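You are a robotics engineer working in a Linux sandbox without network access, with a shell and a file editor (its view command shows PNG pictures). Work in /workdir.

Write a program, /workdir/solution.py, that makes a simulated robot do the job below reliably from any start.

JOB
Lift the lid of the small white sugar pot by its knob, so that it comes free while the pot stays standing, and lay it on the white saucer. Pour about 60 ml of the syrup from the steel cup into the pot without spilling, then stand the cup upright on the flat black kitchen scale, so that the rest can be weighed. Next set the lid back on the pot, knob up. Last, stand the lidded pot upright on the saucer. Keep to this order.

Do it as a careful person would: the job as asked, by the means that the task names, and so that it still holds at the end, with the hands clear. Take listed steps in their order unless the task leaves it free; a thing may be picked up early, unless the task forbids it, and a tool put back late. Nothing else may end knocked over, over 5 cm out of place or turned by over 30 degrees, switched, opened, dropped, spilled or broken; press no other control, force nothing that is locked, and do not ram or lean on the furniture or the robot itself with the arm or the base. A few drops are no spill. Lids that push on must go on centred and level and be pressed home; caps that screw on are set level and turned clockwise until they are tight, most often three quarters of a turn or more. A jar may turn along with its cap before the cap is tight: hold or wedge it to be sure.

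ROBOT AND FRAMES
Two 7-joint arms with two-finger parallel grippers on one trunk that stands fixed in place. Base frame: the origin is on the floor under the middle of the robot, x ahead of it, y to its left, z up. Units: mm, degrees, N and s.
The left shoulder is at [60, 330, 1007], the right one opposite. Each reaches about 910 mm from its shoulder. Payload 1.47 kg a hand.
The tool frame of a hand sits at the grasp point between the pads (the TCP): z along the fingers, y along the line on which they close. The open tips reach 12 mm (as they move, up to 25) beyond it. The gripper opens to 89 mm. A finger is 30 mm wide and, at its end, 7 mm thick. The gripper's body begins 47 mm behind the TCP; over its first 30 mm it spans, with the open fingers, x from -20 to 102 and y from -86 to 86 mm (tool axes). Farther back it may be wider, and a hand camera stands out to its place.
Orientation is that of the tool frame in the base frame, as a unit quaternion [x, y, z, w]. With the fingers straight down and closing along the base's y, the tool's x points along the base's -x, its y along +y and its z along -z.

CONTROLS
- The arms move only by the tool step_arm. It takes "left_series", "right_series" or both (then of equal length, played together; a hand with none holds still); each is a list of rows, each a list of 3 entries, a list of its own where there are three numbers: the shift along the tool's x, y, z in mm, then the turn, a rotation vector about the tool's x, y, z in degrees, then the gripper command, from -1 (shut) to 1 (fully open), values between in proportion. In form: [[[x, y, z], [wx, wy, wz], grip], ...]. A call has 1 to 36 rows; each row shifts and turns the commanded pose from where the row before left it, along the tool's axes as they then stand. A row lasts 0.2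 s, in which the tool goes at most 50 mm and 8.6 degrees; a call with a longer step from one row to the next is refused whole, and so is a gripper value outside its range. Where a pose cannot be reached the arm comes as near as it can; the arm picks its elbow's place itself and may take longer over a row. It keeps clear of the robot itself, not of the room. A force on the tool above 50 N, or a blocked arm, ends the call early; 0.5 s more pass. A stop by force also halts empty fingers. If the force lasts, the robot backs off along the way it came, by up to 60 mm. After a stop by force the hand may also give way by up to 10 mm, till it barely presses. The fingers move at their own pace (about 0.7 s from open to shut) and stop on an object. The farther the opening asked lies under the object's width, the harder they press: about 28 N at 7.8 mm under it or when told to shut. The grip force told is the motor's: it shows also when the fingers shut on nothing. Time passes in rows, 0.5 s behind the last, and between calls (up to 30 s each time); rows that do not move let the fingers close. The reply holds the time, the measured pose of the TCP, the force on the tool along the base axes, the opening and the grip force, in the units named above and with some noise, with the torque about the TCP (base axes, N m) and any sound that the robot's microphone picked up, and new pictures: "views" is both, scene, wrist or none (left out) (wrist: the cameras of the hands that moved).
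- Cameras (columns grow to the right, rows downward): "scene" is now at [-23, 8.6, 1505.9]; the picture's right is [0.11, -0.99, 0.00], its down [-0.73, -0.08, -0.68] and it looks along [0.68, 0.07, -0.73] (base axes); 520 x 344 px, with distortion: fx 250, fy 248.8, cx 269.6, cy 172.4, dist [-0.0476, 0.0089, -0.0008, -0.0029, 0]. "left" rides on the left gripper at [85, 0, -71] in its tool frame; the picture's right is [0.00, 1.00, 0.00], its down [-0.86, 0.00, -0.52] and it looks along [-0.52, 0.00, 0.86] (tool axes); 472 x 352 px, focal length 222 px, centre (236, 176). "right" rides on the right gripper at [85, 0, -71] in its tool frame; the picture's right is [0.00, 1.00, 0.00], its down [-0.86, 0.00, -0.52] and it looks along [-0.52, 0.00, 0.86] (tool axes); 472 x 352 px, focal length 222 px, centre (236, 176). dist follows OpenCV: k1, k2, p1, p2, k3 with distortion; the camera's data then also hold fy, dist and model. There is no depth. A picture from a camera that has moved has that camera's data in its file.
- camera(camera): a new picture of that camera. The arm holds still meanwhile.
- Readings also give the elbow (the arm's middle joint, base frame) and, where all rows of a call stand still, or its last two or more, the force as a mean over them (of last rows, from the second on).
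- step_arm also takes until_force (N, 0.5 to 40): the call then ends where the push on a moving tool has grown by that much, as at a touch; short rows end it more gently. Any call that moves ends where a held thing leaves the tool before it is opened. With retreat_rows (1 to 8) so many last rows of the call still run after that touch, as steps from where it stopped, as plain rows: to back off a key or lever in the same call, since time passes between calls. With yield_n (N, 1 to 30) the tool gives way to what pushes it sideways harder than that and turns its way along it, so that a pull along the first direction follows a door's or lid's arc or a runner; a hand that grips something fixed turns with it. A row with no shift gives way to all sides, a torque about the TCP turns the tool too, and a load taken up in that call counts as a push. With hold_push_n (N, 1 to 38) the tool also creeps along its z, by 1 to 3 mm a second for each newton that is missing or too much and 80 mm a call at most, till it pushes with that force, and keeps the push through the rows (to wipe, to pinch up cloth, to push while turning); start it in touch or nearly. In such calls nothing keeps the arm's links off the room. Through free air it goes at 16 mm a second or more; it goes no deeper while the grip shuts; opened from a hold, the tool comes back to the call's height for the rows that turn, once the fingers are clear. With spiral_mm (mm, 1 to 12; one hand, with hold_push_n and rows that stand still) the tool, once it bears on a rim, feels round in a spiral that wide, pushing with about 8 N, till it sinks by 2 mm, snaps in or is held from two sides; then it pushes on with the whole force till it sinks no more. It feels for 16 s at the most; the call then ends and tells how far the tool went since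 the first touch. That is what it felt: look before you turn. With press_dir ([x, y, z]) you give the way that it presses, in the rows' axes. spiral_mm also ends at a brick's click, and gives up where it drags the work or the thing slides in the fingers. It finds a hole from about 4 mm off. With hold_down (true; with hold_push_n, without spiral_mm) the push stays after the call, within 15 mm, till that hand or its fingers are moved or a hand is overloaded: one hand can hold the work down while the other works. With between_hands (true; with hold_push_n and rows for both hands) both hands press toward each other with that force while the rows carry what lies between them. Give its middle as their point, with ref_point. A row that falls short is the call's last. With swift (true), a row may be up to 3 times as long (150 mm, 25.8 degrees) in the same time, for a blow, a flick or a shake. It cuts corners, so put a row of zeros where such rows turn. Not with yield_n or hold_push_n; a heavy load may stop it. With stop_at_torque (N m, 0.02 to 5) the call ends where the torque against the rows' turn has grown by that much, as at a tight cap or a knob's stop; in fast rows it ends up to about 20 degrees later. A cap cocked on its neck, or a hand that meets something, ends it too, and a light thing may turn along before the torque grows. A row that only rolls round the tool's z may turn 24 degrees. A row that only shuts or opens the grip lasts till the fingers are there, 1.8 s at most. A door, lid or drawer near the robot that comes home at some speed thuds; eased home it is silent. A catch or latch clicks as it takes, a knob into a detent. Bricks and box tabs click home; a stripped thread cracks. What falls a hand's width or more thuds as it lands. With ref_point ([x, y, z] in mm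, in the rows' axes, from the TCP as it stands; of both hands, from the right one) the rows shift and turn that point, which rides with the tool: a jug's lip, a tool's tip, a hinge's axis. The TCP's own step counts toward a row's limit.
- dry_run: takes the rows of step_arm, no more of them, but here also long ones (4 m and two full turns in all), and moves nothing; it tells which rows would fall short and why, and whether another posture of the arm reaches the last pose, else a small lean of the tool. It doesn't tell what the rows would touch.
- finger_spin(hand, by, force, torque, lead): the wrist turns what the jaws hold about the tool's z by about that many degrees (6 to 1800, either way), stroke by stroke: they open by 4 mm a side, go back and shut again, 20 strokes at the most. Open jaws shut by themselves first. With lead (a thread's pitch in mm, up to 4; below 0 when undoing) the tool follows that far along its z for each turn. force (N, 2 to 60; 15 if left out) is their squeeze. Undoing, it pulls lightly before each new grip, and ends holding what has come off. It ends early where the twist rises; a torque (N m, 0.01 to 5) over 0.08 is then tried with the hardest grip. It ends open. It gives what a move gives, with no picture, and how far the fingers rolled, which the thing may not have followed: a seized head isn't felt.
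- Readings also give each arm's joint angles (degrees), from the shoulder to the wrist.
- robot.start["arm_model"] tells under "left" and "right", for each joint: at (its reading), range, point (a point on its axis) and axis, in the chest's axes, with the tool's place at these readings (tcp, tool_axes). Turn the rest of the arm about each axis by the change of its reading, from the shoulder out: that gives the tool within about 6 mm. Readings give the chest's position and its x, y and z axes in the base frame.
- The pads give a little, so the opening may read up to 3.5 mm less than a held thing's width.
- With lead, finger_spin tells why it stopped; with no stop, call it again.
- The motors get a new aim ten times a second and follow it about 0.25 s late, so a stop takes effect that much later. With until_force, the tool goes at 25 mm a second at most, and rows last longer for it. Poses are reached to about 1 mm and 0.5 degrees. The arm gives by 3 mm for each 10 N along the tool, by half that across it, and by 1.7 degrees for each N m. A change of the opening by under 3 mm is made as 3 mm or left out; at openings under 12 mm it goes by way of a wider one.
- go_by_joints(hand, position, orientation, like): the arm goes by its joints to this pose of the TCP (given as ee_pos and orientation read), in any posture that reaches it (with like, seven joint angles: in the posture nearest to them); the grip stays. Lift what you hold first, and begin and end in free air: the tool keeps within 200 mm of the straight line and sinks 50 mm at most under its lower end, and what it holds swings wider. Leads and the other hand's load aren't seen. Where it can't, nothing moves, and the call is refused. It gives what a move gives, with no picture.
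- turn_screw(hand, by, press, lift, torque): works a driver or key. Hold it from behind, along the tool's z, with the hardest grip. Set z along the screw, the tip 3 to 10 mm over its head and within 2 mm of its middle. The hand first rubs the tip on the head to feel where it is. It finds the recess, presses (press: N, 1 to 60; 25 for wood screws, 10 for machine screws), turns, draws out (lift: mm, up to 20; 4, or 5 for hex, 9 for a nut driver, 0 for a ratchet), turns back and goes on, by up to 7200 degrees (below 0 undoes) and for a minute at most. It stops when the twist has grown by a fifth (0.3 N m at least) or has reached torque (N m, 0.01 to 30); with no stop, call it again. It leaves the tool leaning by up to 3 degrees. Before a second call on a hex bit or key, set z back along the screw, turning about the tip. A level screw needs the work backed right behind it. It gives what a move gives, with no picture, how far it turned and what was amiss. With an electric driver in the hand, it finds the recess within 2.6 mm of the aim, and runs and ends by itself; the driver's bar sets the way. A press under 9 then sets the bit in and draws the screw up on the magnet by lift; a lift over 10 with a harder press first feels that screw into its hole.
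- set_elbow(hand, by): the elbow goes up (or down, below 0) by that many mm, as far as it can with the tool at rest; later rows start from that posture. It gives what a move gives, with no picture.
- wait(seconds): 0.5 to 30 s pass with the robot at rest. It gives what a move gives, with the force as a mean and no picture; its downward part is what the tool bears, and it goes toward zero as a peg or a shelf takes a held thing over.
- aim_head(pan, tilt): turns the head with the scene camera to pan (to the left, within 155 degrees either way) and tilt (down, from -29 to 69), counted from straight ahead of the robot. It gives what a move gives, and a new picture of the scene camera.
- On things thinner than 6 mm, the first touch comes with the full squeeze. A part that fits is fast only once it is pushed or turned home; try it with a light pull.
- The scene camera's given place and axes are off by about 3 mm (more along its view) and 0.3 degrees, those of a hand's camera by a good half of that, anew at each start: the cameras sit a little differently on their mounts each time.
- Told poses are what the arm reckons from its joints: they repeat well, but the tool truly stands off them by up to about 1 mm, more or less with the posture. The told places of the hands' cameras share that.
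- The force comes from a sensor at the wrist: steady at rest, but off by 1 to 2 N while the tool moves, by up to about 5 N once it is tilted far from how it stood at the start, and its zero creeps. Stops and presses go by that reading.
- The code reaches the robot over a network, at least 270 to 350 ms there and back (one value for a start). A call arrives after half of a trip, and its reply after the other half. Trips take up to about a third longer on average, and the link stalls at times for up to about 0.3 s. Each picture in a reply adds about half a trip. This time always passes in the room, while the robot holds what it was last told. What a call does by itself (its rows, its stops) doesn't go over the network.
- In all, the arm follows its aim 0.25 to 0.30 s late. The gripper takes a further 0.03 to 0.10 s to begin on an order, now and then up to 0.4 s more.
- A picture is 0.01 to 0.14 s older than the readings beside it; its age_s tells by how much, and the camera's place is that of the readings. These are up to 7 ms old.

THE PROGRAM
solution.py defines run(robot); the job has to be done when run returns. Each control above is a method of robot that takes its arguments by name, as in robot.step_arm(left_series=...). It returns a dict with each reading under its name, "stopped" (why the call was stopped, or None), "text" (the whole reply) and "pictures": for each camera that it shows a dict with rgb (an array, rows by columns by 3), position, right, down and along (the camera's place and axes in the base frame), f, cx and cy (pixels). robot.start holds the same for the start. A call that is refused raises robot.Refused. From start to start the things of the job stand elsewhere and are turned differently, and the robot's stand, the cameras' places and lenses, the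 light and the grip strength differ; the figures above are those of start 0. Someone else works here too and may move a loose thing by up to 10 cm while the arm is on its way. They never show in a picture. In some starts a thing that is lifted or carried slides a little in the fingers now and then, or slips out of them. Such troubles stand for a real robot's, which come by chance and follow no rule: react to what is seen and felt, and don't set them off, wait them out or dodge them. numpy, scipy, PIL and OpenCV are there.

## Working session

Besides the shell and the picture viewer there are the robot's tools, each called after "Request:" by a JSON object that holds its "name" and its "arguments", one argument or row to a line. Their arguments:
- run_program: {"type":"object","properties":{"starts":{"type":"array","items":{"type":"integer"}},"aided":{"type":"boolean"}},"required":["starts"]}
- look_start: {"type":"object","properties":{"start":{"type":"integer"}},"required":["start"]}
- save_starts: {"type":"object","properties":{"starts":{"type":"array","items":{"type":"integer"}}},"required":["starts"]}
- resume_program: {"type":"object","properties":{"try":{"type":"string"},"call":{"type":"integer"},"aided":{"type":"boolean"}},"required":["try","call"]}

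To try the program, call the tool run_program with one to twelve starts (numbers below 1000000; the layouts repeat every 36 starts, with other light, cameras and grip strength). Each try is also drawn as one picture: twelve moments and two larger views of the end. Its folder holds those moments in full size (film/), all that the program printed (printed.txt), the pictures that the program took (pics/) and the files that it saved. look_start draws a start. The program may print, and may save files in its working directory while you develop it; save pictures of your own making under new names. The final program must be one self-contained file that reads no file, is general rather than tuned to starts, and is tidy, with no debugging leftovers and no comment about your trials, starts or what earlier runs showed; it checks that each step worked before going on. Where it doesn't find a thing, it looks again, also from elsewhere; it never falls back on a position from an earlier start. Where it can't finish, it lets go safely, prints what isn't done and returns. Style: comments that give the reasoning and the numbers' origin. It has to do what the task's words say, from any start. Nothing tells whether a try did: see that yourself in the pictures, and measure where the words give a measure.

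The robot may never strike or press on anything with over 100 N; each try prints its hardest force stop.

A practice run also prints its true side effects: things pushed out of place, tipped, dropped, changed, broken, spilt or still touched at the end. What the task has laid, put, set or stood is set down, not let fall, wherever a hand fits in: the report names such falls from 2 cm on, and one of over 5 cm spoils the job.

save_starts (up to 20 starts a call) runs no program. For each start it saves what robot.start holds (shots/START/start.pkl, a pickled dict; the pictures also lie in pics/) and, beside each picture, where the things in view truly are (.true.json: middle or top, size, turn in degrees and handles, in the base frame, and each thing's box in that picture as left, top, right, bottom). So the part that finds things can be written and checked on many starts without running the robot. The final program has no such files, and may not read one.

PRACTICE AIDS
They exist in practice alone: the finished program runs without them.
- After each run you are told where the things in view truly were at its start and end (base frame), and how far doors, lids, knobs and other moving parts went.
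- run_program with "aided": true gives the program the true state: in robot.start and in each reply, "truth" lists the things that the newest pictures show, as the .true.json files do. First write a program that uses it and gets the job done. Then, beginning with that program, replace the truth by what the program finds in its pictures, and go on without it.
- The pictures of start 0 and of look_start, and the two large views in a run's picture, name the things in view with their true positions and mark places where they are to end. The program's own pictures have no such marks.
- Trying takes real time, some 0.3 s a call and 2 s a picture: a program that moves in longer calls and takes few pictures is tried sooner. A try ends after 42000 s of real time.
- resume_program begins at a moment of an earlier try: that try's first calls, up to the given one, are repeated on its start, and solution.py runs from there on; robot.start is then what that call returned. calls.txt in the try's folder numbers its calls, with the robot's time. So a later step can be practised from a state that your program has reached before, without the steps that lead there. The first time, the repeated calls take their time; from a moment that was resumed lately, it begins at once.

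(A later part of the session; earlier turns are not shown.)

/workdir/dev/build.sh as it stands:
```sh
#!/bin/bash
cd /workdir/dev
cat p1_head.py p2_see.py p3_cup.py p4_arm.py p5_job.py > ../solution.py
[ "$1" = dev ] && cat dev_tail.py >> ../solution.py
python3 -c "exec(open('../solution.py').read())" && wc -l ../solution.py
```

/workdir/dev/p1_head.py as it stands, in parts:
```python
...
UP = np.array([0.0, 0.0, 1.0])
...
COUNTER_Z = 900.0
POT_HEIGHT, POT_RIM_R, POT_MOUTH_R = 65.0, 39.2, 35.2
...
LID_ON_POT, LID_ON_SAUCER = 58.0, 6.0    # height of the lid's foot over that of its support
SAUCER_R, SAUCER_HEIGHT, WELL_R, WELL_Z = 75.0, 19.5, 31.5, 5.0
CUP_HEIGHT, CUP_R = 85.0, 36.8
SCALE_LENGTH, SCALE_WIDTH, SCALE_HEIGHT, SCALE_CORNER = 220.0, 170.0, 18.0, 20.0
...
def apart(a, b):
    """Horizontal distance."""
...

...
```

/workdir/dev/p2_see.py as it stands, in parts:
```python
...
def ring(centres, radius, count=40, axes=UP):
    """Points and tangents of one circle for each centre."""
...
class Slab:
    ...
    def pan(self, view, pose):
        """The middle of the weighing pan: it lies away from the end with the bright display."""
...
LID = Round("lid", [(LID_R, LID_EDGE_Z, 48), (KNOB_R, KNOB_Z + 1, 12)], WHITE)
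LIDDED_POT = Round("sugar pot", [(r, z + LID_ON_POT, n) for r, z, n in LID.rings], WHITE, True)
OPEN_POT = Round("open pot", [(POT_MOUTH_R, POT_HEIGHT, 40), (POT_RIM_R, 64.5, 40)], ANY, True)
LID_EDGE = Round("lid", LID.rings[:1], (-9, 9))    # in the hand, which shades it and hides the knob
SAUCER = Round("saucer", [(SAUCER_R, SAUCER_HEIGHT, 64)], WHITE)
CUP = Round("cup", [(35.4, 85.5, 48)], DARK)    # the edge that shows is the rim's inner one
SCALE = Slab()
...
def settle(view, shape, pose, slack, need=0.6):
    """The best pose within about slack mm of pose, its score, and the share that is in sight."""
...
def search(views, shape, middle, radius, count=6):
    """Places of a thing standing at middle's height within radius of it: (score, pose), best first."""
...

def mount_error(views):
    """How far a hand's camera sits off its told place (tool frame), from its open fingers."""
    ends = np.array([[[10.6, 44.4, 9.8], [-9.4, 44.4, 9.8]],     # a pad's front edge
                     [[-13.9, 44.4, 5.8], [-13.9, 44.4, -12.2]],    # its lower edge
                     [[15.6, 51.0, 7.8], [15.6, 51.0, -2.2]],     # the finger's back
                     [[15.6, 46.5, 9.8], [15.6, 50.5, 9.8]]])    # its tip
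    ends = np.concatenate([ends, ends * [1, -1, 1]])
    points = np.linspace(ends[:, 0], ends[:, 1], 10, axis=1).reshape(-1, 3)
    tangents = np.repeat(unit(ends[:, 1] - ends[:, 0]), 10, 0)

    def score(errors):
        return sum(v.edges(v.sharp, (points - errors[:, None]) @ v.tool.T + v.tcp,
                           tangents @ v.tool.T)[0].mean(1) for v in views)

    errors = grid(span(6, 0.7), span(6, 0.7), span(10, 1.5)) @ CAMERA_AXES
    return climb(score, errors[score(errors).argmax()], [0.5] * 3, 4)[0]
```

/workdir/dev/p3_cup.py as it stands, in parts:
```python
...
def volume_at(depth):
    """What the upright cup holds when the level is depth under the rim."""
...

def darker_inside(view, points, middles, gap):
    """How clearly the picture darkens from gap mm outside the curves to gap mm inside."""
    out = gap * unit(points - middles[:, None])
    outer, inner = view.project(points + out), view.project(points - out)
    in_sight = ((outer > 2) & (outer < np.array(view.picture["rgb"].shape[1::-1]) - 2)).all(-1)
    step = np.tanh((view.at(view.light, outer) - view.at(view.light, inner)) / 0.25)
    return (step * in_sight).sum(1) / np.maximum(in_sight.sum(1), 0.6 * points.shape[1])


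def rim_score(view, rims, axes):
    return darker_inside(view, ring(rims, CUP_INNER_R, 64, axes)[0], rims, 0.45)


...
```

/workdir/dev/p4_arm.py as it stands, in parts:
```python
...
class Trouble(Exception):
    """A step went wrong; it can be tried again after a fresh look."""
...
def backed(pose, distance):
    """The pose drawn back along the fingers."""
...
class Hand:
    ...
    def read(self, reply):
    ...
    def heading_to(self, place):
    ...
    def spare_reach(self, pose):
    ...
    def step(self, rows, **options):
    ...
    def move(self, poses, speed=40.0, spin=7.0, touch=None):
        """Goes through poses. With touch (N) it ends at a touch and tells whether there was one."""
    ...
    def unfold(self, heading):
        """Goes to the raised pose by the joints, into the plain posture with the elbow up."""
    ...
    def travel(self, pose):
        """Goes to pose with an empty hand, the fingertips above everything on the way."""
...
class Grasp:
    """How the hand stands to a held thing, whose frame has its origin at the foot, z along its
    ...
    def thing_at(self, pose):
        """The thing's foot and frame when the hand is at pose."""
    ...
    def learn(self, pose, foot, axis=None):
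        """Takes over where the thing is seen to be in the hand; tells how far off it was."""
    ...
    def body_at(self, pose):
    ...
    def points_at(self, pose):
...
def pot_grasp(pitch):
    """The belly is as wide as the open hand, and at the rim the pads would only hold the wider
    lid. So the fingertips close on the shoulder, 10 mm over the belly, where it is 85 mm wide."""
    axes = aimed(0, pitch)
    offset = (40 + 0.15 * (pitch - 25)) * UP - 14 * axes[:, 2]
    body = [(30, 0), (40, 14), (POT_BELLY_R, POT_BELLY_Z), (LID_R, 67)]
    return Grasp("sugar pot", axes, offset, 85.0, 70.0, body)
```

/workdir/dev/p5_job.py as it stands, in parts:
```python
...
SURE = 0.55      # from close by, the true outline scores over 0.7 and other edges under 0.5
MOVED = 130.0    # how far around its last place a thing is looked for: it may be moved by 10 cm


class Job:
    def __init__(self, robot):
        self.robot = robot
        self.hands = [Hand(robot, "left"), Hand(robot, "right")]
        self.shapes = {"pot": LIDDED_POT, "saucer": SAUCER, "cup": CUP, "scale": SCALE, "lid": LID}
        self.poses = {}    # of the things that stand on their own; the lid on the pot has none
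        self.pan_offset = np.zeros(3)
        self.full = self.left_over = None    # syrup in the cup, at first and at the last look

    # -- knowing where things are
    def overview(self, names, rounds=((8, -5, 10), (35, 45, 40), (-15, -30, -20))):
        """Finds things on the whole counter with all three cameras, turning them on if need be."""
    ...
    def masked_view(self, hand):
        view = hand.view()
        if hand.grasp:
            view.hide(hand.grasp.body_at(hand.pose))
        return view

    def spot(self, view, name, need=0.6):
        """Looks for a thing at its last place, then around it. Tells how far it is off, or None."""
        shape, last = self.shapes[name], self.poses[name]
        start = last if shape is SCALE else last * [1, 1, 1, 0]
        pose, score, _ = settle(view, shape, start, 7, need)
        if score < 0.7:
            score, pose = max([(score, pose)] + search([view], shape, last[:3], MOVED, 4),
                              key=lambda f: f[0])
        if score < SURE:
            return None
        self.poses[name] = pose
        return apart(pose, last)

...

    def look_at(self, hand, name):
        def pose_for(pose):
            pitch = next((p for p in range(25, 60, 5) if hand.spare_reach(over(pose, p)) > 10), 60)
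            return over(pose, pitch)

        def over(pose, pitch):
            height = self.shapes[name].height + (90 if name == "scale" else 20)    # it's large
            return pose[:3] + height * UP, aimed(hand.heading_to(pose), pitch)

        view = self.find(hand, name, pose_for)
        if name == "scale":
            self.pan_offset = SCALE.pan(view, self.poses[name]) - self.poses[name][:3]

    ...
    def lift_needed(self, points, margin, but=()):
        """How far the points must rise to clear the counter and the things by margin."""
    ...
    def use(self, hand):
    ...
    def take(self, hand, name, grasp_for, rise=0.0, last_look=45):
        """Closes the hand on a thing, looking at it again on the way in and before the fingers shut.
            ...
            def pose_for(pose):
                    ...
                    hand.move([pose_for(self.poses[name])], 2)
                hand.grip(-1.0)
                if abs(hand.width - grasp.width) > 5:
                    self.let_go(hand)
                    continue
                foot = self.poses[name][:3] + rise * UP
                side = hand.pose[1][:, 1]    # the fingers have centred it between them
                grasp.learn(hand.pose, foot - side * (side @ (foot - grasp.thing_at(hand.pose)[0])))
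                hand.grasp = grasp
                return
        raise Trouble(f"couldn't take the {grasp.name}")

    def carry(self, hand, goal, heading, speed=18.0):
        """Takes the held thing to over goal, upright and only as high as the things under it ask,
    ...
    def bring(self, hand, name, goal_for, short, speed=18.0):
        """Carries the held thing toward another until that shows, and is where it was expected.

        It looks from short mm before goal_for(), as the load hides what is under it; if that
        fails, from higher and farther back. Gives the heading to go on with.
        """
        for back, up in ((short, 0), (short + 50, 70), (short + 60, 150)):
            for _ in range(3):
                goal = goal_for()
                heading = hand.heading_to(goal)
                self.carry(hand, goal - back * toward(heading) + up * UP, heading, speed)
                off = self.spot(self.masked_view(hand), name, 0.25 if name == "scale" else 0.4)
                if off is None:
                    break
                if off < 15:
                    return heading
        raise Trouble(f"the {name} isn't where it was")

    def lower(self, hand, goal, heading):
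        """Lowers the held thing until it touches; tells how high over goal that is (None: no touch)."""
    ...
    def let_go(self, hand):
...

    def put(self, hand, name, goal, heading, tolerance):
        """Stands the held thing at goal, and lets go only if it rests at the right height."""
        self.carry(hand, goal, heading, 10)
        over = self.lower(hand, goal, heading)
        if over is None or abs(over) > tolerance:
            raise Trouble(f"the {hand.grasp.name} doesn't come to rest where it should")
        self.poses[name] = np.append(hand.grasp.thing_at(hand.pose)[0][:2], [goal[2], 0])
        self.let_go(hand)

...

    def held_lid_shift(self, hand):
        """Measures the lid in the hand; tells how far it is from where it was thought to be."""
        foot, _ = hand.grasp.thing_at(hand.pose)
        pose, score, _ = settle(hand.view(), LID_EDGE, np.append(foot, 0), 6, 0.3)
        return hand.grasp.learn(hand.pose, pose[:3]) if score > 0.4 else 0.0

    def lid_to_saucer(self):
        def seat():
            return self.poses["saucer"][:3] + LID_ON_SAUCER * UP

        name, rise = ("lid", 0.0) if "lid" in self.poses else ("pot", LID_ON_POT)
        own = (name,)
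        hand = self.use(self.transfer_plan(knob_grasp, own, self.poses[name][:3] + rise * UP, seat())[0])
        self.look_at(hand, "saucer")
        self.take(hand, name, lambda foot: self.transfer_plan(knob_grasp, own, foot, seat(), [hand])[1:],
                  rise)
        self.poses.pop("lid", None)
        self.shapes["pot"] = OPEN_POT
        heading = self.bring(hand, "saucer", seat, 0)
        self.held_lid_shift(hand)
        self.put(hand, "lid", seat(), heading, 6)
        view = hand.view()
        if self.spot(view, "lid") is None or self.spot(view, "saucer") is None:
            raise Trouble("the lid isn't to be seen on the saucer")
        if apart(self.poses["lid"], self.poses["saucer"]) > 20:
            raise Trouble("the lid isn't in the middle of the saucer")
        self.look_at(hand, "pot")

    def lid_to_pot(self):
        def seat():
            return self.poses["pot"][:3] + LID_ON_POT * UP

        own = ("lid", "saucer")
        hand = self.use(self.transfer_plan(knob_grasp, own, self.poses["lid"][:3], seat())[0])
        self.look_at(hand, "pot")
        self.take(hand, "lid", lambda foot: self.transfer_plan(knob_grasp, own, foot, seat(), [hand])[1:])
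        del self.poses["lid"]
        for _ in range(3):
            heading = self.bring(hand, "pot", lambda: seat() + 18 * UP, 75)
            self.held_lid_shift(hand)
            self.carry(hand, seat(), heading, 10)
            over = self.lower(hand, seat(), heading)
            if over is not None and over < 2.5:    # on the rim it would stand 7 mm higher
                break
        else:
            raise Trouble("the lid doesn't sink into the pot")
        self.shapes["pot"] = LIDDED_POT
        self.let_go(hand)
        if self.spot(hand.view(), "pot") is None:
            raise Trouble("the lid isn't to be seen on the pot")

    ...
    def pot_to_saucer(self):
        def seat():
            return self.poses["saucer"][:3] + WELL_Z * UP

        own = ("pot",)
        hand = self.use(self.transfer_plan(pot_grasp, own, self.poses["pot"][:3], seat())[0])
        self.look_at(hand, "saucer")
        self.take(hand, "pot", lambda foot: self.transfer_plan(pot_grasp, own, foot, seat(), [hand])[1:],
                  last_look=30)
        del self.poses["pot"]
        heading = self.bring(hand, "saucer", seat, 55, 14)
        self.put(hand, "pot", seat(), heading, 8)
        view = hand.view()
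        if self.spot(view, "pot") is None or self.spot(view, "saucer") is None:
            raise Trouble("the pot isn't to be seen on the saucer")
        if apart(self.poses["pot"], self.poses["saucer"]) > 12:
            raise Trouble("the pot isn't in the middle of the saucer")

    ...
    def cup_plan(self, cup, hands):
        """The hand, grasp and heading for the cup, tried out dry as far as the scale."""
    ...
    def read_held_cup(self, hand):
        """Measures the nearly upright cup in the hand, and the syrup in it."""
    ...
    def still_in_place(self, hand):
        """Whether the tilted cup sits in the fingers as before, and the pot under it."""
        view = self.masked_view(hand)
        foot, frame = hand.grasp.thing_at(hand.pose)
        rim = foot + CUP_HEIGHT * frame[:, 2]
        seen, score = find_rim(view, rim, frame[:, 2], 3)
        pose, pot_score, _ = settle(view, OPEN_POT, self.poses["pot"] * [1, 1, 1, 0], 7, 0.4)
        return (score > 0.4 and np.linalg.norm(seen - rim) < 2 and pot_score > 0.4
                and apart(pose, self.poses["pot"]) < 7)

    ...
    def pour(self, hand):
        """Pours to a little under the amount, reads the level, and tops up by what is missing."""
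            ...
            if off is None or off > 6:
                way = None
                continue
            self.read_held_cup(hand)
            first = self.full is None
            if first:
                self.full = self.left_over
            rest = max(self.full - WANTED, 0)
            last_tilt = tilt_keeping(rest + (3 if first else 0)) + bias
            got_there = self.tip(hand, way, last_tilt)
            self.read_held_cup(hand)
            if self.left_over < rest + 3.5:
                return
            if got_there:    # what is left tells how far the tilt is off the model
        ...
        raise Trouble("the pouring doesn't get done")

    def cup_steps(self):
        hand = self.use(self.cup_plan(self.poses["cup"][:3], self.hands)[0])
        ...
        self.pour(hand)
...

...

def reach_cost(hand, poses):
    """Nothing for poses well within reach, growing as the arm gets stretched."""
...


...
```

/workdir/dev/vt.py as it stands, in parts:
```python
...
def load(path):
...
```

```bash
cd /workdir/dev; cp p5_job.py p5_old.py; python3 - <<'E'
s=open('p5_job.py').read()

def rep(a,b):
    global s
    assert s.count(a)==1,(s.count(a),a)
    s=s.replace(a,b)

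i=s.index('    def spot(self'); j=s.index('    def look_at(')
s=s[:i]+'''    def rest_height(self, name, place):
        """The height at which a thing's foot rests at place."""
        for other, radius, height, slope in SUPPORTS.get(name, ()):
            if other in self.poses and apart(place, self.poses[other]) < radius:
                return self.poses[other][2] + height + slope * apart(place, self.poses[other])
        return COUNTER_Z

    def resting(self, name, place):
        return np.array([*place[:2], self.rest_height(name, place), place[3] if name == "scale" else 0])

    def mistaken(self, view, name, pose):
        """Whether another round thing of the same size is being taken for this one."""
        if name == "lid":
            return pose[2] > COUNTER_Z + 50 and looks_open(view, self.poses["pot"])
        twin = {"cup": "pot", "pot": "cup"}.get(name)
        return twin in self.poses and apart(pose, self.poses[twin]) < 50

    def spot(self, view, name, need=0.6, sure=SURE):
        """Looks for a thing at its last place, then around it. Tells how far it is off, or None."""
        shape, last = self.shapes[name], self.poses[name]

        def match(place, slack):
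            pose, score, _ = settle(view, shape, self.resting(name, place), slack, need)
            return score * (not self.mistaken(view, name, pose)), pose

        found = [match(last, 7)]
        if found[0][0] < 0.7:
            places = [last] + [self.poses[s[0]] for s in SUPPORTS.get(name, ()) if s[0] in self.poses]
            heights = {round(self.rest_height(name, p)) for p in places if apart(p, last) < 2 * MOVED}
            for z in heights | {COUNTER_Z}:
                found += [match(pose, 4) for _, pose in search([view], shape, np.append(last[:2], z), MOVED, 3)]
        score, pose = max(found, key=lambda f: f[0])
        if score < sure:
            return None
        self.poses[name] = pose
        return apart(pose, last)

    def notice_moves(self, view, but):
        """Follows those other things whose places are in full sight and empty."""
        for name, shape in self.shapes.items():
            if name != but and name in self.poses:
                _, score, seen = settle(view, shape, self.resting(name, self.poses[name]), 7)
                if seen > 0.7 and score < 0.45:
                    self.spot(view, name, sure=0.68)

    def find(self, hand, name, pose_for):
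        """Looks at a thing from ever farther back until it shows; pose_for gives the hand's pose."""
        for attempt, back in enumerate((120, 220, 120)):
            if attempt == 2:
                self.overview([name])
                self.use(hand)
            for _ in range(3):
                hand.travel(backed(pose_for(self.poses[name]), back))
                view = hand.view()
                self.notice_moves(view, name)
                off = self.spot(view, name)
                if off is None:
                    break
                if off < 25:    # else look again from straight above
                    return view
        raise Trouble(f"the {name} isn't to be found")

'''+s[j:]

rep('''MOVED = 130.0    # how far around its last place a thing is looked for: it may be moved by 10 cm
''','''MOVED = 130.0    # how far around its last place a thing is looked for: it may be moved by 10 cm

# What a thing may stand on: (name, within what radius, how high in its middle, rise per mm outward).
ON_SCALE = ("scale", 95, SCALE_HEIGHT, 0)
SUPPORTS = {"lid": [("pot", 35, LID_ON_POT + 2, 0.2), ("saucer", 70, LID_ON_SAUCER, 0.16), ON_SCALE],
            "pot": [("saucer", 70, WELL_Z, 0.16), ON_SCALE],
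            "cup": [("saucer", 70, WELL_Z, 0.16), ON_SCALE]}
''')
rep('''{"pot": LIDDED_POT, "saucer": SAUCER, "cup": CUP, "scale": SCALE, "lid": LID}''','''{"scale": SCALE, "saucer": SAUCER, "cup": CUP, "pot": LIDDED_POT, "lid": LID}''')
rep('''                off = self.spot(self.masked_view(hand), name, 0.25 if name == "scale" else 0.4)
''','''                view = self.masked_view(hand)
                self.notice_moves(view, name)
                off = self.spot(view, name, 0.25 if name == "scale" else 0.4)
''')
rep('''                hand.grasp = grasp
                return
''','''                hand.grasp, self.taken_from = grasp, foot
                if rise:
                    self.shapes[name] = OPEN_POT
                else:
                    del self.poses[name]
                return
''')
rep('''        self.poses.pop("lid", None)
        self.shapes["pot"] = OPEN_POT
''','')
rep('''        del self.poses["lid"]
''','')
rep('''        del self.poses["pot"]
''','')
rep('''        self.look_at(hand, "pot")
        self.take(hand, "lid",''','''        if apart(self.poses["lid"], self.poses["pot"]) > 60:
            self.look_at(hand, "pot")
        self.take(hand, "lid",''')
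rep('''        self.pan_offset = np.zeros(3)
''','''        self.pan_offset = np.zeros(3)
        self.taken_from = None
''')
rep('''    def put(self, hand, name, goal, heading, tolerance):''','''    def put(self, hand, goal, heading, tolerance):''')
rep('''        self.poses[name] = np.append(''','''        self.poses[hand.grasp.name] = np.append(''')
rep('self.put(hand, "lid", ','self.put(hand, ')
rep('self.put(hand, "pot", ','self.put(hand, ')
rep('''    def held_lid_shift(self, hand):
        """Measures the lid in the hand; tells how far it is from where it was thought to be."""
        foot, _ = hand.grasp.thing_at(hand.pose)
        pose, score, _ = settle(hand.view(), LID_EDGE, np.append(foot, 0), 6, 0.3)
        return hand.grasp.learn(hand.pose, pose[:3]) if score > 0.4 else 0.0
''','''    def held_lid_shift(self, hand):
        """Measures the lid in the hand; tells how far it is from where it was thought to be."""
        rise = LID_ON_POT * UP * (hand.grasp.name == "pot")
        foot, _ = hand.grasp.thing_at(hand.pose)
        pose, score, _ = settle(hand.view(), LID_EDGE, np.append(foot + rise, 0), 6, 0.3)
        return hand.grasp.learn(hand.pose, pose[:3] - rise) if score > 0.4 else 0.0
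''')
rep('''        heading = self.bring(hand, "saucer", seat, 55, 14)
''','''        heading = self.bring(hand, "saucer", seat, 55, 14)
        self.held_lid_shift(hand)
''')
rep('''        self.look_at(hand, "pot")

    def lid_to_pot''','''        self.look_at(hand, "pot")

    def lid_to_pot''')
rep('''        if self.spot(hand.view(), "pot") is None:
            raise Trouble("the lid isn't to be seen on the pot")''','''        view = hand.view()
        if self.spot(view, "pot") is None or looks_open(view, self.poses["pot"]):
            raise Trouble("the lid isn't to be seen on the pot")''')
rep('rest + (3 if first else 0)','rest + (1 if first else 0)')
i=s.index('    def cup_steps(self)'); j=s.index('def reach_cost(')
s=s[:i]+'''    def take_cup(self):
        hand = self.use(self.cup_plan(self.poses["cup"][:3], self.hands)[0])
        self.look_at(hand, "scale")
        self.take(hand, "cup", lambda foot: self.cup_plan(foot, [hand])[1:], last_look=60)
        return hand

    def syrup_to_pot(self):
        self.pour(self.take_cup())

    def cup_to_scale(self):
        hand = next((h for h in self.hands if h.grasp), None) or self.take_cup()
        heading = self.bring(hand, "scale", self.pan, 0, 14)
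        self.read_held_cup(hand)
        self.put(hand, self.pan(), heading, 6)
        self.look_at(hand, "scale")

    # -- the whole

    def free_spot(self, hand):
        """A place near the hand for what it holds. Between the things there is counter for sure."""
        grasp = hand.grasp
        foot, _ = grasp.thing_at(hand.pose)
        corners = [self.taken_from[:2]] + [pose[:2] for pose in self.poses.values()]
        options = []
        for a, b in itertools.combinations(corners, 2):
            for place in np.linspace([*a, COUNTER_Z], [*b, COUNTER_Z], 9):
                pose = grasp.pose(place, hand.heading_to(place))
                room = sum(self.lift_needed(grasp.points_at(pose), m) <= m + 1 for m in (5, 15, 30))
                options.append((apart(place, foot) + (9000, 300, 100, 0)[room]
                                + 5 * reach_cost(hand, [pose]), place))
        return min(options, key=lambda o: o[0])[1]

    def free_hand(self, hand):
        """After trouble: stands what the hand still holds on the counter, or looks where it fell."""
        grasp = hand.grasp
        if grasp and hand.width >= grasp.least_width:
            place = self.free_spot(hand)
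            heading = hand.heading_to(place)
            self.carry(hand, place, heading, 12)
            self.lower(hand, place, heading)
        if grasp:
            self.poses[grasp.name] = self.resting(grasp.name, grasp.thing_at(hand.pose)[0])
            if hand.width < grasp.least_width:    # shut fingers may hang inside it
                hand.grasp = None
                hand.move([(hand.pose[0] + 40 * UP, hand.pose[1])], 8)
            self.let_go(hand)
            self.look_at(hand, grasp.name)

    def survey(self):
        for hand, heading in zip(self.hands, (-5, 10)):
            hand.unfold(heading)
        self.overview(["cup", "saucer", "scale", "pot"])

    def attempt(self, step):
        """Runs a step, up to five times; tells whether it got done."""
        for _ in range(5):
            try:
                step()
                return True
            except (Trouble, self.robot.Refused) as trouble:
                print("Trouble:", trouble)
            for hand, _ in itertools.product(self.hands, range(2)):
                try:
                    self.free_hand(hand)
                except (Trouble, self.robot.Refused) as trouble:
                    print("Trouble:", trouble)
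        return False

    def work(self):
        steps = [("finding the things", self.survey),
                 ("laying the lid on the saucer", self.lid_to_saucer),
                 ("pouring the syrup", self.syrup_to_pot),
                 ("standing the cup on the scale", self.cup_to_scale),
                 ("setting the lid on the pot", self.lid_to_pot),
                 ("standing the pot on the saucer", self.pot_to_saucer)]
        while steps and self.attempt(steps[0][1]):
            steps.pop(0)
        for hand in self.hands:
            self.attempt(hand.park)
        if steps:
            print("Not done:", ", ".join(what for what, _ in steps))
        else:
            print(f"Done, with about {self.full - self.left_over:.0f} ml poured.")


'''+s[j:]
open('p5_job.py','w').write(s)

s=open('p4_arm.py').read()
rep('Grasp("sugar pot"','Grasp("pot"')
open('p4_arm.py','w').write(s)

s=open('p3_cup.py').read()
i=s.index('def darker_inside('); j=s.index('def rim_score(')
blk=s[i:j]; s=s[:i]+s[j:]
open('p3_cup.py','w').write(s)
s=open('p2_see.py').read()
rep('def mount_error(views):',blk+'''def looks_open(view, pot):
    """Whether the pot shows its bright rim around a shaded mouth, and so has no lid on."""
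    mouth = pot[None, :3] + POT_HEIGHT * UP
    return darker_inside(view, ring(mouth, POT_MOUTH_R - 0.7)[0], mouth, 2.5)[0] > 0.45


def mount_error(views):''')
open('p2_see.py','w').write(s)
E
cat > dev_tail.py <<'E'


# ---- dev logging only
import time as _time, functools as _ft, pickle as _pk
np.set_printoptions(precision=1, suppress=True, linewidth=200)
_T = {'t': 0, 'truth': {}, 'n': 0, 'pic': 0, 'rec': [], 'now': {}}
_NAMES = {'pot': 'sugar bowl', 'lid': 'sugar bowl lid', 'cup': 'steel grounds cup', 'saucer': 'saucer', 'scale': 'kitchen scale'}
def _tr(name):
    t = _T['now'].get(_NAMES.get(name))
    return '' if not t else f" T{[round(v) for v in t['centre'][:2]]+[round(t['foot_top_z'][0])]}t{t['tilt']}"
def _log(*a): print(f"{_T['t']:.0f}s c{_T['n']} p{_T['pic']}", *a)
class _Spy:
    def __init__(s, r): s._r = r; s.start = r.start; s.Refused = r.Refused
    def __getattr__(s, k):
        f = getattr(s._r, k)
        def g(**kw):
            o = f(**kw); _T['n'] += 1; _T['t'] = o.get('t', _T['t']); _T['pic'] += len(o.get('pictures') or {})
            if o.get('pictures'):
                _T['now'] = {t['name']: t for t in o.get('truth') or []}
                held = [h.grasp.name for h in _T['job'].hands if h.grasp]
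                for n, full in _NAMES.items():
                    a, b = _T['truth'].get(full), _T['now'].get(full)
                    if a and b and n not in _T.get('held', []) + held and not (n == 'lid' and 'pot' in _T.get('held', []) + held) and apart(a['centre'], b['centre']) > 3:
                        _log('MOVED', n, a['centre'], b['centre'], 'tilt', b['tilt'])
                _T['held'] = held
                _T['truth'].update(_T['now'])
            if o.get('stopped') and 'as much as' not in o['stopped']: _log('STOP', o['stopped'])
            if k == 'dry_run' and 'short' in o['text']: _log('dry', o['text'][:200])
            for key in o:
                if 'sound' in key or 'heard' in key: _log('SOUND', key, o[key])
            for h in ('left', 'right'):
                if h + '_elbow' in o and o[h + '_elbow'][2] < 1060: _log('LOW ELBOW', h, o[h + '_elbow'])
            return o
        return g
def _wrap(cls, name, fmt):
    f = getattr(cls, name) if cls else globals()[name]
    def g(*a, **k):
        r = f(*a, **k)
        m = fmt(r, *a, **k)
        if m: _log(name, m)
        return r
    setattr(cls, name, g) if cls else globals().__setitem__(name, g)
_S = {}
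_wrap(Job, '__init__', lambda r, s, robot: _T.__setitem__('job', s))
def _vw(r, h):
    j = _T['job']
    _T['rec'].append(dict(pic=_T['pic'], side=h.side, width=h.width, mount=h.mount_error, pose=h.pose, truth=_T['now'], poses=dict(j.poses), open=j.shapes['pot'] is OPEN_POT,
        grasp=h.grasp and (h.grasp.name, h.grasp.axes, h.grasp.offset, h.grasp.body_at(h.pose)), force=h.reply[h.side + '_wrist_force']))
_wrap(Hand, 'view', _vw)
_wrap(None, 'settle', lambda r, v, sh, p, slack, need=.6: _S.__setitem__('l', _S.get('l', []) + [(*r, sh)]))
def _sp(r, s, v, name, need=.6, sure=0):
    l = [x for x in _S.pop('l', []) if x[3] is s.shapes[name]]
    m = [x for x in l if np.array_equal(x[0], s.poses[name])] or sorted(l, key=lambda x: -x[1])
    t = _T['now'].get(_NAMES[name]); e = f" err {apart(t['centre'], s.poses[name]):.1f}" if t else ''
    return f"{name}{'(other)' if sure else ''} off {r if r is None else round(r,1)} {s.poses[name]} sc {m[0][1]:.2f} seen {m[0][2]:.2f}" + _tr(name) + e
_wrap(Job, 'spot', _sp)
_wrap(None, 'looks_open', lambda r, v, p: f"{r} {darker_inside(v, ring(p[None,:3]+POT_HEIGHT*UP, POT_MOUTH_R - 0.7)[0], p[None,:3]+POT_HEIGHT*UP, 2.5)[0]:.2f}")
_wrap(Job, 'overview', lambda r, s, *a, **k: (_S.clear(), ' '.join(f'{n}{p}' for n, p in s.poses.items()))[1])
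_wrap(Job, 'lower', lambda r, s, h, g, hd: f"{h.grasp.name} over {r if r is None else round(r,1)} dxy {(h.grasp.thing_at(h.pose)[0]-g)[:2]} F {h.reply[h.side+'_wrist_force']} w {h.width}")
_wrap(Job, 'take', lambda r, s, h, *a, **k: f"{h.side} {h.grasp.name} w {h.width} gf {h.reply[h.side+'_gripper_force']} pitch {np.degrees(np.arccos(-h.pose[1][2,2])):.0f} spare {h.spare_reach(h.pose):.0f} q {h.reply[h.side+'_joint angles']} mount {h.mount_error}")
_wrap(Job, 'held_lid_shift', lambda r, s, h: f"{r:.1f} sc {_S['l'][-1][1]:.2f} swell {_S['l'][-1][0][3]:.1f} foot {h.grasp.thing_at(h.pose)[0]} w {h.width} F {h.reply[h.side+'_wrist_force']}" + _tr(h.grasp.name))
_wrap(None, 'read_cup', lambda r, v, rim: f"shift {r[0]-rim} tilt {np.degrees(r[1][:2])} depth {r[2]:.1f} V {volume_at(r[2]):.1f} sc {r[3]:.2f} {r[4]:.2f} foot {r[0]-CUP_HEIGHT*r[1]}" + _tr('cup'))
_wrap(None, 'find_rim', lambda r, v, rim, ax, slack: _S.__setitem__('rim', f"rim {np.linalg.norm(r[0]-rim):.1f} sc {r[1]:.2f} tilt {np.degrees(np.arccos(ax[2])):.1f}"))
_wrap(Job, 'still_in_place', lambda r, s, h: f"{r} {_S['rim']} pot {apart(_S['l'][-1][0], s.poses['pot']):.1f} sc {_S['l'][-1][1]:.2f} lip z {h.grasp.body_at(h.pose)[:20,2].min():.0f} q6 {h.reply[h.side+'_joint angles'][5]}" + _tr('cup'))
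_wrap(Job, 'tip', lambda r, s, h, way, t: f"{r} way {np.array(way)} radial {h.heading_to(s.poses['pot']):.0f} to {t:.1f}")
_ti = Trouble.__init__
Trouble.__init__ = lambda s, *a: (_ti(s, *a), _log('TROUBLE', *a))[0]
_run = run
def run(robot):
    import io, contextlib, traceback
    buf = io.StringIO()
    with contextlib.redirect_stdout(buf):
        try: _run(_Spy(robot))
        except Exception: print(traceback.format_exc())
    open('dev.log', 'w').write(buf.getvalue()); _pk.dump(_T['rec'], open('rec.pkl', 'wb'))
    for l in buf.getvalue().splitlines():
        if 'TROUBLE' in l or 'MOVED' in l or not (l[:1].isdigit() or l.startswith('Trouble')): print(l[:130])
E
./build.sh dev; python3 - <<'E'
import json
for t in json.load(open('/workdir/shots/0/pics/000_scene.true.json'))['things'][:3]: print(t)
E
```

```text
1313 ../solution.py
{'name': 'sugar bowl lid', 'centre': [580.0, 100.0, 976.0], 'size': [78.0, 78.0, 36.0], 'yaw': 0.0, 'tilt': 0, 'foot_top_z': [958.0, 994.0], 'handles': [[580.0, 100.0, 990.0]], 'box': [250, 137, 274, 154]}
{'name': 'saucer', 'centre': [536.0, 367.0, 910.0], 'size': [150.0, 148.0, 20.0], 'yaw': 99.0, 'tilt': 0, 'foot_top_z': [900.0, 920.0], 'box': [159, 144, 204, 176]}
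{'name': 'steel grounds cup', 'centre': [531.0, -120.0, 943.0], 'size': [74.0, 72.0, 85.0], 'yaw': -66.0, 'tilt': 0, 'foot_top_z': [900.0, 985.0], 'box': [319, 149, 346, 183]}
```

Request:
{"name": "run_program", "arguments": {
  "starts": [1,2,3,4,5,6],
  "aided": true
}}

```text
start 1: the program ran to its end; ended at 246 s after 124 calls; force stops 0; side effects: none; picture: runs/010_start1/film.png
truly, at the start (base frame, mm): sugar bowl lid middle [680.0, 190.0, 976.0], turned 0.0 degrees; saucer middle [775.0, 383.0, 910.0], turned -154.0 degrees; steel grounds cup middle [574.0, 137.0, 943.0], turned -92.0 degrees; sugar bowl middle [680.0, 190.0, 932.0], turned 0.0 degrees; kitchen scale pan top [612.0, -180.0, 918.0], turned 90.0 degrees
truly, at the end (base frame, mm): sugar bowl lid middle [776.0, 383.0, 982.0], turned 17.0 degrees; saucer middle [775.0, 383.0, 910.0], turned -154.0 degrees; steel grounds cup middle [611.0, -179.0, 961.0], turned -116.0 degrees; sugar bowl middle [776.0, 384.0, 939.0], turned 17.0 degrees; kitchen scale pan top [612.0, -180.0, 918.0], turned 90.0 degrees
truly, parts that move: kitchen scale tare button slides from 0 (shut) to 2 (open) mm: -0 at the start, -0 to -0 on the way, -0 at the end; top near back drawers near drawer slides from 0 (shut) to 475 (open) mm: 0 at the start, 0 to 0 on the way, 0 at the end; second near back drawers near drawer slides from 0 (shut) to 475 (open) mm: 0 at the start, 0 to 0 on the way, 0 at the end
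Done, with about 57 ml poured.

start 2: the program ran to its end; ended at 359 s after 186 calls; force stops 0; side effects: none; picture: runs/010_start2/film.png
truly, at the start (base frame, mm): sugar bowl lid middle [680.0, 250.0, 976.0], turned 0.0 degrees; saucer middle [628.0, 417.0, 910.0], turned 43.0 degrees; steel grounds cup middle [476.0, 187.0, 943.0], turned 145.0 degrees; sugar bowl middle [680.0, 250.0, 932.0], turned 0.0 degrees; kitchen scale pan top [612.0, -120.0, 918.0], turned 90.0 degrees; kitchen scale middle [630.0, -120.0, 909.0], turned 90.0 degrees
truly, at the end (base frame, mm): sugar bowl lid middle [629.0, 418.0, 982.0], turned 15.0 degrees; saucer middle [628.0, 417.0, 910.0], turned 43.0 degrees; steel grounds cup middle [611.0, -119.0, 961.0], turned 118.0 degrees; sugar bowl middle [630.0, 418.0, 939.0], turned 14.0 degrees; kitchen scale pan top [612.0, -120.0, 918.0], turned 90.0 degrees
truly, parts that move: kitchen scale tare button slides from 0 (shut) to 2 (open) mm: -0 at the start, -0 to -0 on the way, -0 at the end; top near back drawers near drawer slides from 0 (shut) to 475 (open) mm: 0 at the start, 0 to 0 on the way, 0 at the end; second near back drawers near drawer slides from 0 (shut) to 475 (open) mm: 0 at the start, 0 to 0 on the way, 0 at the end
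311s c159 p57 TROUBLE the pot doesn't come to rest where it should
Done, with about 70 ml poured.

start 3: the program ran to its end; ended at 932 s after 471 calls; force stops 0; side effects: none; picture: runs/010_start3/film.png
truly, at the start (base frame, mm): sugar bowl lid middle [581.0, 100.0, 976.0], turned 0.0 degrees; saucer middle [565.0, 386.0, 910.0], turned 4.0 degrees; steel grounds cup middle [481.0, -86.0, 943.0], turned -27.0 degrees; sugar bowl middle [581.0, 100.0, 932.0], turned 0.0 degrees; kitchen scale pan top [513.0, -270.0, 918.0], turned 90.0 degrees
truly, at the end (base frame, mm): sugar bowl lid middle [564.0, 386.0, 982.0], turned 30.0 degrees; saucer middle [565.0, 386.0, 910.0], turned 4.0 degrees; steel grounds cup middle [511.0, -268.0, 961.0], turned -32.0 degrees; sugar bowl middle [563.0, 386.0, 939.0], turned 30.0 degrees; kitchen scale pan top [513.0, -270.0, 918.0], turned 90.0 degrees; kitchen scale middle [531.0, -270.0, 909.0], turned 90.0 degrees
truly, parts that move: kitchen scale tare button slides from 0 (shut) to 2 (open) mm: -0 at the start, -0 to -0 on the way, -0 at the end; top near back drawers near drawer slides from 0 (shut) to 475 (open) mm: 0 at the start, 0 to 0 on the way, 0 at the end; second near back drawers near drawer slides from 0 (shut) to 475 (open) mm: 0 at the start, 0 to 0 on the way, 0 at the end
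74s c38 p16 TROUBLE couldn't take the lid
123s c68 p29 TROUBLE couldn't take the lid
394s c208 p81 TROUBLE the pouring doesn't get done
652s c337 p127 TROUBLE the pouring doesn't get done
Done, with about 59 ml poured.

start 4: the program ran to its end; ended at 245 s after 124 calls; force stops 0; side effects: none; picture: runs/010_start4/film.png
truly, at the start (base frame, mm): sugar bowl lid middle [680.0, 303.0, 976.0], turned 0.0 degrees; saucer middle [520.0, 378.0, 910.0], turned 8.0 degrees; steel grounds cup middle [629.0, 135.0, 943.0], turned 73.0 degrees; sugar bowl middle [680.0, 303.0, 932.0], turned 0.0 degrees; kitchen scale pan top [612.0, -67.0, 918.0], turned 90.0 degrees; kitchen scale middle [630.0, -67.0, 909.0], turned 90.0 degrees
truly, at the end (base frame, mm): sugar bowl lid middle [519.0, 378.0, 982.0], turned 8.0 degrees; saucer middle [520.0, 378.0, 910.0], turned 8.0 degrees; steel grounds cup middle [610.0, -67.0, 961.0], turned 56.0 degrees; sugar bowl middle [520.0, 379.0, 939.0], turned 8.0 degrees; kitchen scale pan top [612.0, -67.0, 918.0], turned 90.0 degrees
truly, parts that move: kitchen scale tare button slides from 0 (shut) to 2 (open) mm: -0 at the start, -0 to -0 on the way, -0 at the end; top near back drawers near drawer slides from 0 (shut) to 475 (open) mm: 0 at the start, 0 to 0 on the way, 0 at the end; second near back drawers near drawer slides from 0 (shut) to 475 (open) mm: 0 at the start, 0 to 0 on the way, 0 at the end
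Done, with about 56 ml poured.

start 5: the program ran to its end; ended at 266 s after 133 calls; force stops 0; side effects: none; picture: runs/010_start5/film.png
truly, at the start (base frame, mm): sugar bowl lid middle [565.0, 50.0, 976.0], turned 0.0 degrees; saucer middle [487.0, 335.0, 910.0], turned 157.0 degrees; steel grounds cup middle [460.0, -130.0, 943.0], turned -43.0 degrees; sugar bowl middle [565.0, 50.0, 932.0], turned 0.0 degrees; kitchen scale pan top [497.0, -320.0, 918.0], turned 90.0 degrees
truly, at the end (base frame, mm): sugar bowl lid middle [487.0, 337.0, 982.0], turned 16.0 degrees; saucer middle [487.0, 336.0, 910.0], turned 156.0 degrees; steel grounds cup middle [495.0, -319.0, 961.0], turned -55.0 degrees; sugar bowl middle [488.0, 337.0, 939.0], turned 18.0 degrees; kitchen scale pan top [497.0, -320.0, 918.0], turned 90.0 degrees; kitchen scale middle [515.0, -320.0, 909.0], turned 90.0 degrees; kitchen scale tare button middle [601.0, -265.0, 919.0], slid to -0.0 (shut 0.0, open 2.0)
truly, parts that move: kitchen scale tare button slides from 0 (shut) to 2 (open) mm: -0 at the start, -0 to -0 on the way, -0 at the end; top near back drawers near drawer slides from 0 (shut) to 475 (open) mm: 0 at the start, 0 to 0 on the way, 0 at the end; second near back drawers near drawer slides from 0 (shut) to 475 (open) mm: 0 at the start, 0 to 0 on the way, 0 at the end
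216s c106 p38 TROUBLE the pot doesn't come to rest where it should
Done, with about 55 ml poured.

start 6: the program ran to its end; ended at 374 s after 193 calls; force stops 0; side effects: paper cup was pushed out of place; saucer was pushed out of place; picture: runs/010_start6/film.png
truly, at the start (base frame, mm): sugar bowl lid middle [581.0, 100.0, 976.0], turned 0.0 degrees; saucer middle [680.0, 280.0, 910.0], turned -33.0 degrees; steel grounds cup middle [752.0, -100.0, 943.0], turned 115.0 degrees; sugar bowl middle [581.0, 100.0, 932.0], turned 0.0 degrees; kitchen scale pan top [513.0, -270.0, 918.0], turned 90.0 degrees; kitchen scale middle [531.0, -270.0, 909.0], turned 90.0 degrees
truly, at the end (base frame, mm): sugar bowl lid middle [972.0, 289.0, 976.0], turned 28.0 degrees; saucer middle [1081.0, 329.0, 910.0], turned -120.0 degrees; steel grounds cup middle [511.0, -271.0, 961.0], turned 96.0 degrees; sugar bowl middle [971.0, 289.0, 932.0], turned 26.0 degrees; kitchen scale pan top [513.0, -270.0, 918.0], turned 90.0 degrees; kitchen scale middle [531.0, -270.0, 909.0], turned 90.0 degrees
truly, parts that move: kitchen scale tare button slides from 0 (shut) to 2 (open) mm: -0 at the start, -0 to -0 on the way, -0 at the end; top near back drawers near drawer slides from 0 (shut) to 475 (open) mm: 0 at the start, 0 to 0 on the way, 0 at the end; second near back drawers near drawer slides from 0 (shut) to 475 (open) mm: 0 at the start, 0 to 0 on the way, 0 at the end
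293s c150 p53 MOVED saucer [680.0, 280.0, 910.0] [729.0, 295.0, 910.0] tilt 0
296s c152 p54 MOVED saucer [729.0, 295.0, 910.0] [777.0, 302.0, 910.0] tilt 0
300s c154 p55 MOVED saucer [777.0, 302.0, 910.0] [825.0, 304.0, 910.0] tilt 0
311s c160 p57 TROUBLE the pot doesn't come to rest where it should
324s c167 p58 MOVED saucer [825.0, 304.0, 910.0] [936.0, 296.0, 910.0] tilt 0
347s c180 p64 MOVED saucer [936.0, 296.0, 910.0] [998.0, 317.0, 910.0] tilt 0
350s c182 p65 MOVED saucer [998.0, 317.0, 910.0] [1062.0, 328.0, 910.0] tilt 0
353s c183 p65 TROUBLE the left arm fell short
355s c184 p65 TROUBLE the pot slipped out of the fingers
366s c190 p66 MOVED saucer [1062.0, 328.0, 910.0] [1081.0, 329.0, 910.0] tilt 0
369s c192 p67 TROUBLE the pot is out of reach
369s c192 p67 TROUBLE the pot is out of reach
369s c192 p67 TROUBLE the pot is out of reach
Not done: standing the pot on the saucer
```

```bash
cd /workdir; for s in 6 2 5; do echo == $s; grep -n "take left pot" runs/010_start$s/dev.log | head -1 | cut -d: -f1 | while read n; do tail -n +$((n-1)) runs/010_start$s/dev.log | head -14 | cut -c1-170; done; done; for s in 1 4; do echo == $s;  tail -7 runs/010_start$s/dev.log | cut -c1-170; done
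```

```text
== 6
284s c147 p52 spot pot off 0.1 [580.8  99.9 900.    0.9] sc 0.68 seen 0.66 T[581, 100, 900]t0 err 0.2
288s c148 p52 take left pot w 84.4 gf 27.9 pitch 25 spare 235 q [18.9, 4.2, 5.0, 124.0, -1.0, 26.8, 0.8] mount [-0.3  0.   0.7]
293s c150 p53 MOVED saucer [680.0, 280.0, 910.0] [729.0, 295.0, 910.0] tilt 0
293s c150 p53 spot saucer off 51.5 [729.8 295.  900.    0.6] sc 0.85 seen 0.55 T[729, 295, 900]t0 err 0.8
296s c152 p54 MOVED saucer [729.0, 295.0, 910.0] [777.0, 302.0, 910.0] tilt 0
296s c152 p54 spot saucer off 49.3 [778.6 301.8 900.    0.7] sc 0.96 seen 0.53 T[777, 302, 900]t0 err 1.6
300s c154 p55 MOVED saucer [777.0, 302.0, 910.0] [825.0, 304.0, 910.0] tilt 0
300s c154 p55 spot saucer off 47.1 [825.7 304.  900.    0.4] sc 0.95 seen 0.55 T[825, 304, 900]t0 err 0.7
303s c156 p56 spot saucer off 0.6 [826.  304.5 900.    0.4] sc 0.93 seen 0.72 T[825, 304, 900]t0 err 1.1
303s c157 p57 held_lid_shift 0.0 sc 0.36 swell 2.2 foot [721.4 308.3 975.1] w 77.9 F [0.7, -0.7, -3.6] T[722, 308, 952]t11
311s c160 p57 lower pot over 11.8 dxy [-0.7  0.3] F [-0.2, -0.4, 0.1] w 77.9
311s c160 p57 TROUBLE the pot doesn't come to rest where it should
Trouble: the pot doesn't come to rest where it should
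317s c162 p57 lower pot over 12.8 dxy [0.4 0.4] F [0.3, 0.3, -0.2] w 77.9
== 2
297s c152 p55 spot pot off 0.1 [679.2 251.  900.   -0.9] sc 0.68 seen 0.67 T[680, 250, 900]t0 err 1.3
300s c153 p55 take left pot w 84.4 gf 23.1 pitch 25 spare 183 q [-125.4, -21.6, 128.5, 110.0, 30.5, 34.0, -20.9] mount [0.3 0.7 0.3]
304s c155 p56 spot saucer off 0.2 [628.5 417.3 900.   -0.6] sc 0.95 seen 0.70 T[628, 417, 900]t0 err 0.6
304s c156 p57 held_lid_shift 4.7 sc 0.44 swell -1.8 foot [578.  406.9 931.3] w 79.1 F [-0.1, -0.2, -4.0] T[578, 409, 921]t1
311s c159 p57 lower pot over 11.3 dxy [-0.3  0.1] F [-0.7, -0.1, -2.8] w 79.1
311s c159 p57 TROUBLE the pot doesn't come to rest where it should
Trouble: the pot doesn't come to rest where it should
316s c161 p57 lower pot over 13.4 dxy [ 0.3 -0.1] F [0.4, 0.6, -1.8] w 77.5
323s c166 p58 spot pot off 1.4 [674.1 272.8 900.    0.9] sc 0.91 seen 1.00 T[674, 272, 900]t0 err 0.8
326s c168 p59 spot saucer off 0.3 [628.6 417.  900.   -0.4] sc 0.96 seen 1.00 T[628, 417, 900]t0 err 0.6
329s c170 p60 spot pot off 0.4 [673.7 272.9 900.   -0.1] sc 0.92 seen 1.00 T[674, 272, 900]t0 err 1.0
332s c172 p61 spot pot off 1.1 [673.3 273.9 900.   -0.9] sc 0.73 seen 1.00 T[674, 272, 900]t0 err 2.0
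335s c174 p62 spot pot off 0.2 [673.2 273.7 900.   -1.1] sc 0.64 seen 0.63 T[674, 272, 900]t0 err 1.9
338s c175 p62 take left pot w 84.4 gf 22.4 pitch 25 spare 191 q [-120.5, -23.0, 121.0, 111.6, 34.5, 35.0, -23.2] mount [0.3 0.7 0.3]
== 5
201s c99 p36 spot pot off 0.4 [565.3  48.1 900.   -0.9] sc 0.71 seen 0.70 T[565, 50, 900]t0 err 1.9
203s c100 p36 take left pot w 84.5 gf 28.2 pitch 25 spare 226 q [8.6, 6.1, 20.7, 121.9, -4.2, 27.4, 3.2] mount [ 0.3 -0.2 -0.4]
210s c102 p37 spot saucer off 1.1 [485.9 335.4 900.   -0.2] sc 0.93 seen 0.71 T[487, 336, 900]t0 err 1.2
210s c103 p38 held_lid_shift 0.0 sc 0.37 swell 2.5 foot [431.  333.6 931.8] w 77.7 F [0.5, -0.3, -3.7] T[442, 334, 920]t1
216s c106 p38 lower pot over 12.9 dxy [-0.2 -0. ] F [0.8, 0.3, -2.0] w 77.7
216s c106 p38 TROUBLE the pot doesn't come to rest where it should
Trouble: the pot doesn't come to rest where it should
222s c108 p38 lower pot over 11.9 dxy [0.5 0.4] F [0.6, 0.0, -1.1] w 77.7
229s c113 p39 spot pot off 8.5 [534.  188.9 900.    0.7] sc 0.91 seen 1.00 T[536, 189, 900]t0 err 2.0
232s c115 p40 spot saucer off 0.4 [486.2 335.6 900.   -0.5] sc 0.92 seen 1.00 T[487, 336, 900]t0 err 0.8
235s c117 p41 spot pot off 0.4 [534.4 188.7 900.   -0.5] sc 0.93 seen 1.00 T[536, 189, 900]t0 err 1.6
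238s c119 p42 spot pot off 0.6 [534.4 188.1 900.   -0.9] sc 0.85 seen 1.00 T[536, 189, 900]t0 err 1.8
241s c121 p43 spot pot off 0.5 [534.8 187.8 900.   -1.1] sc 0.76 seen 0.68 T[536, 189, 900]t0 err 1.7
244s c122 p43 take left pot w 84.0 gf 27.6 pitch 25 spare 305 q [4.6, -9.8, 12.0, 139.6, 4.6, 24.8, -3.4] mount [ 0.3 -0.2 -0.4]
== 1
225s c113 p40 take left pot w 84.0 gf 27.6 pitch 25 spare 174 q [-36.9, 25.7, 55.7, 107.1, -35.7, 36.7, 23.1] mount [ 0.1 -0.1  0.3]
229s c115 p41 spot saucer off 0.4 [772.7 381.4 900.    0.4] sc 0.92 seen 0.70 T[775, 383, 900]t0 err 2.8
229s c116 p42 held_lid_shift 1.7 sc 0.71 swell 0.7 foot [716.8 375.9 929.6] w 84.0 F [0.7, -0.2, -3.5] T[720, 378, 929]t1
237s c119 p42 lower pot over 1.2 dxy [-0.1  0.2] F [0.6, -0.5, -2.2] w 84.0
242s c123 p43 spot pot off 0.6 [773.2 381.4 905.    1.5] sc 0.87 seen 1.00 T[776, 384, 906]t0 err 3.8
242s c123 p43 spot saucer off 0.6 [772.2 381.  900.    0.3] sc 0.92 seen 1.00 T[775, 383, 900]t0 err 3.4
Done, with about 57 ml poured.
== 4
224s c113 p40 take left pot w 83.2 gf 27.7 pitch 25 spare 190 q [1.5, 12.6, 1.3, 113.1, -0.4, 29.0, 0.1] mount [-1.9  1.5  2.6]
228s c115 p41 spot saucer off 0.1 [518.4 377.  900.   -0.2] sc 0.89 seen 0.70 T[520, 378, 900]t0 err 1.9
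228s c116 p42 held_lid_shift 1.2 sc 0.82 swell -0.2 foot [464.  369.4 932.1] w 83.2 F [0.3, -0.5, -4.0] T[466, 371, 932]t0
236s c119 p42 lower pot over 1.6 dxy [-0.1 -0.4] F [0.4, -0.2, -2.4] w 83.2
242s c123 p43 spot pot off 0.9 [518.3 377.4 905.1   0.1] sc 0.83 seen 1.00 T[520, 379, 906]t0 err 2.3
242s c123 p43 spot saucer off 0.6 [518.2 377.5 900.   -0.3] sc 0.91 seen 1.00 T[520, 378, 900]t0 err 1.9
Done, with about 56 ml poured.
```

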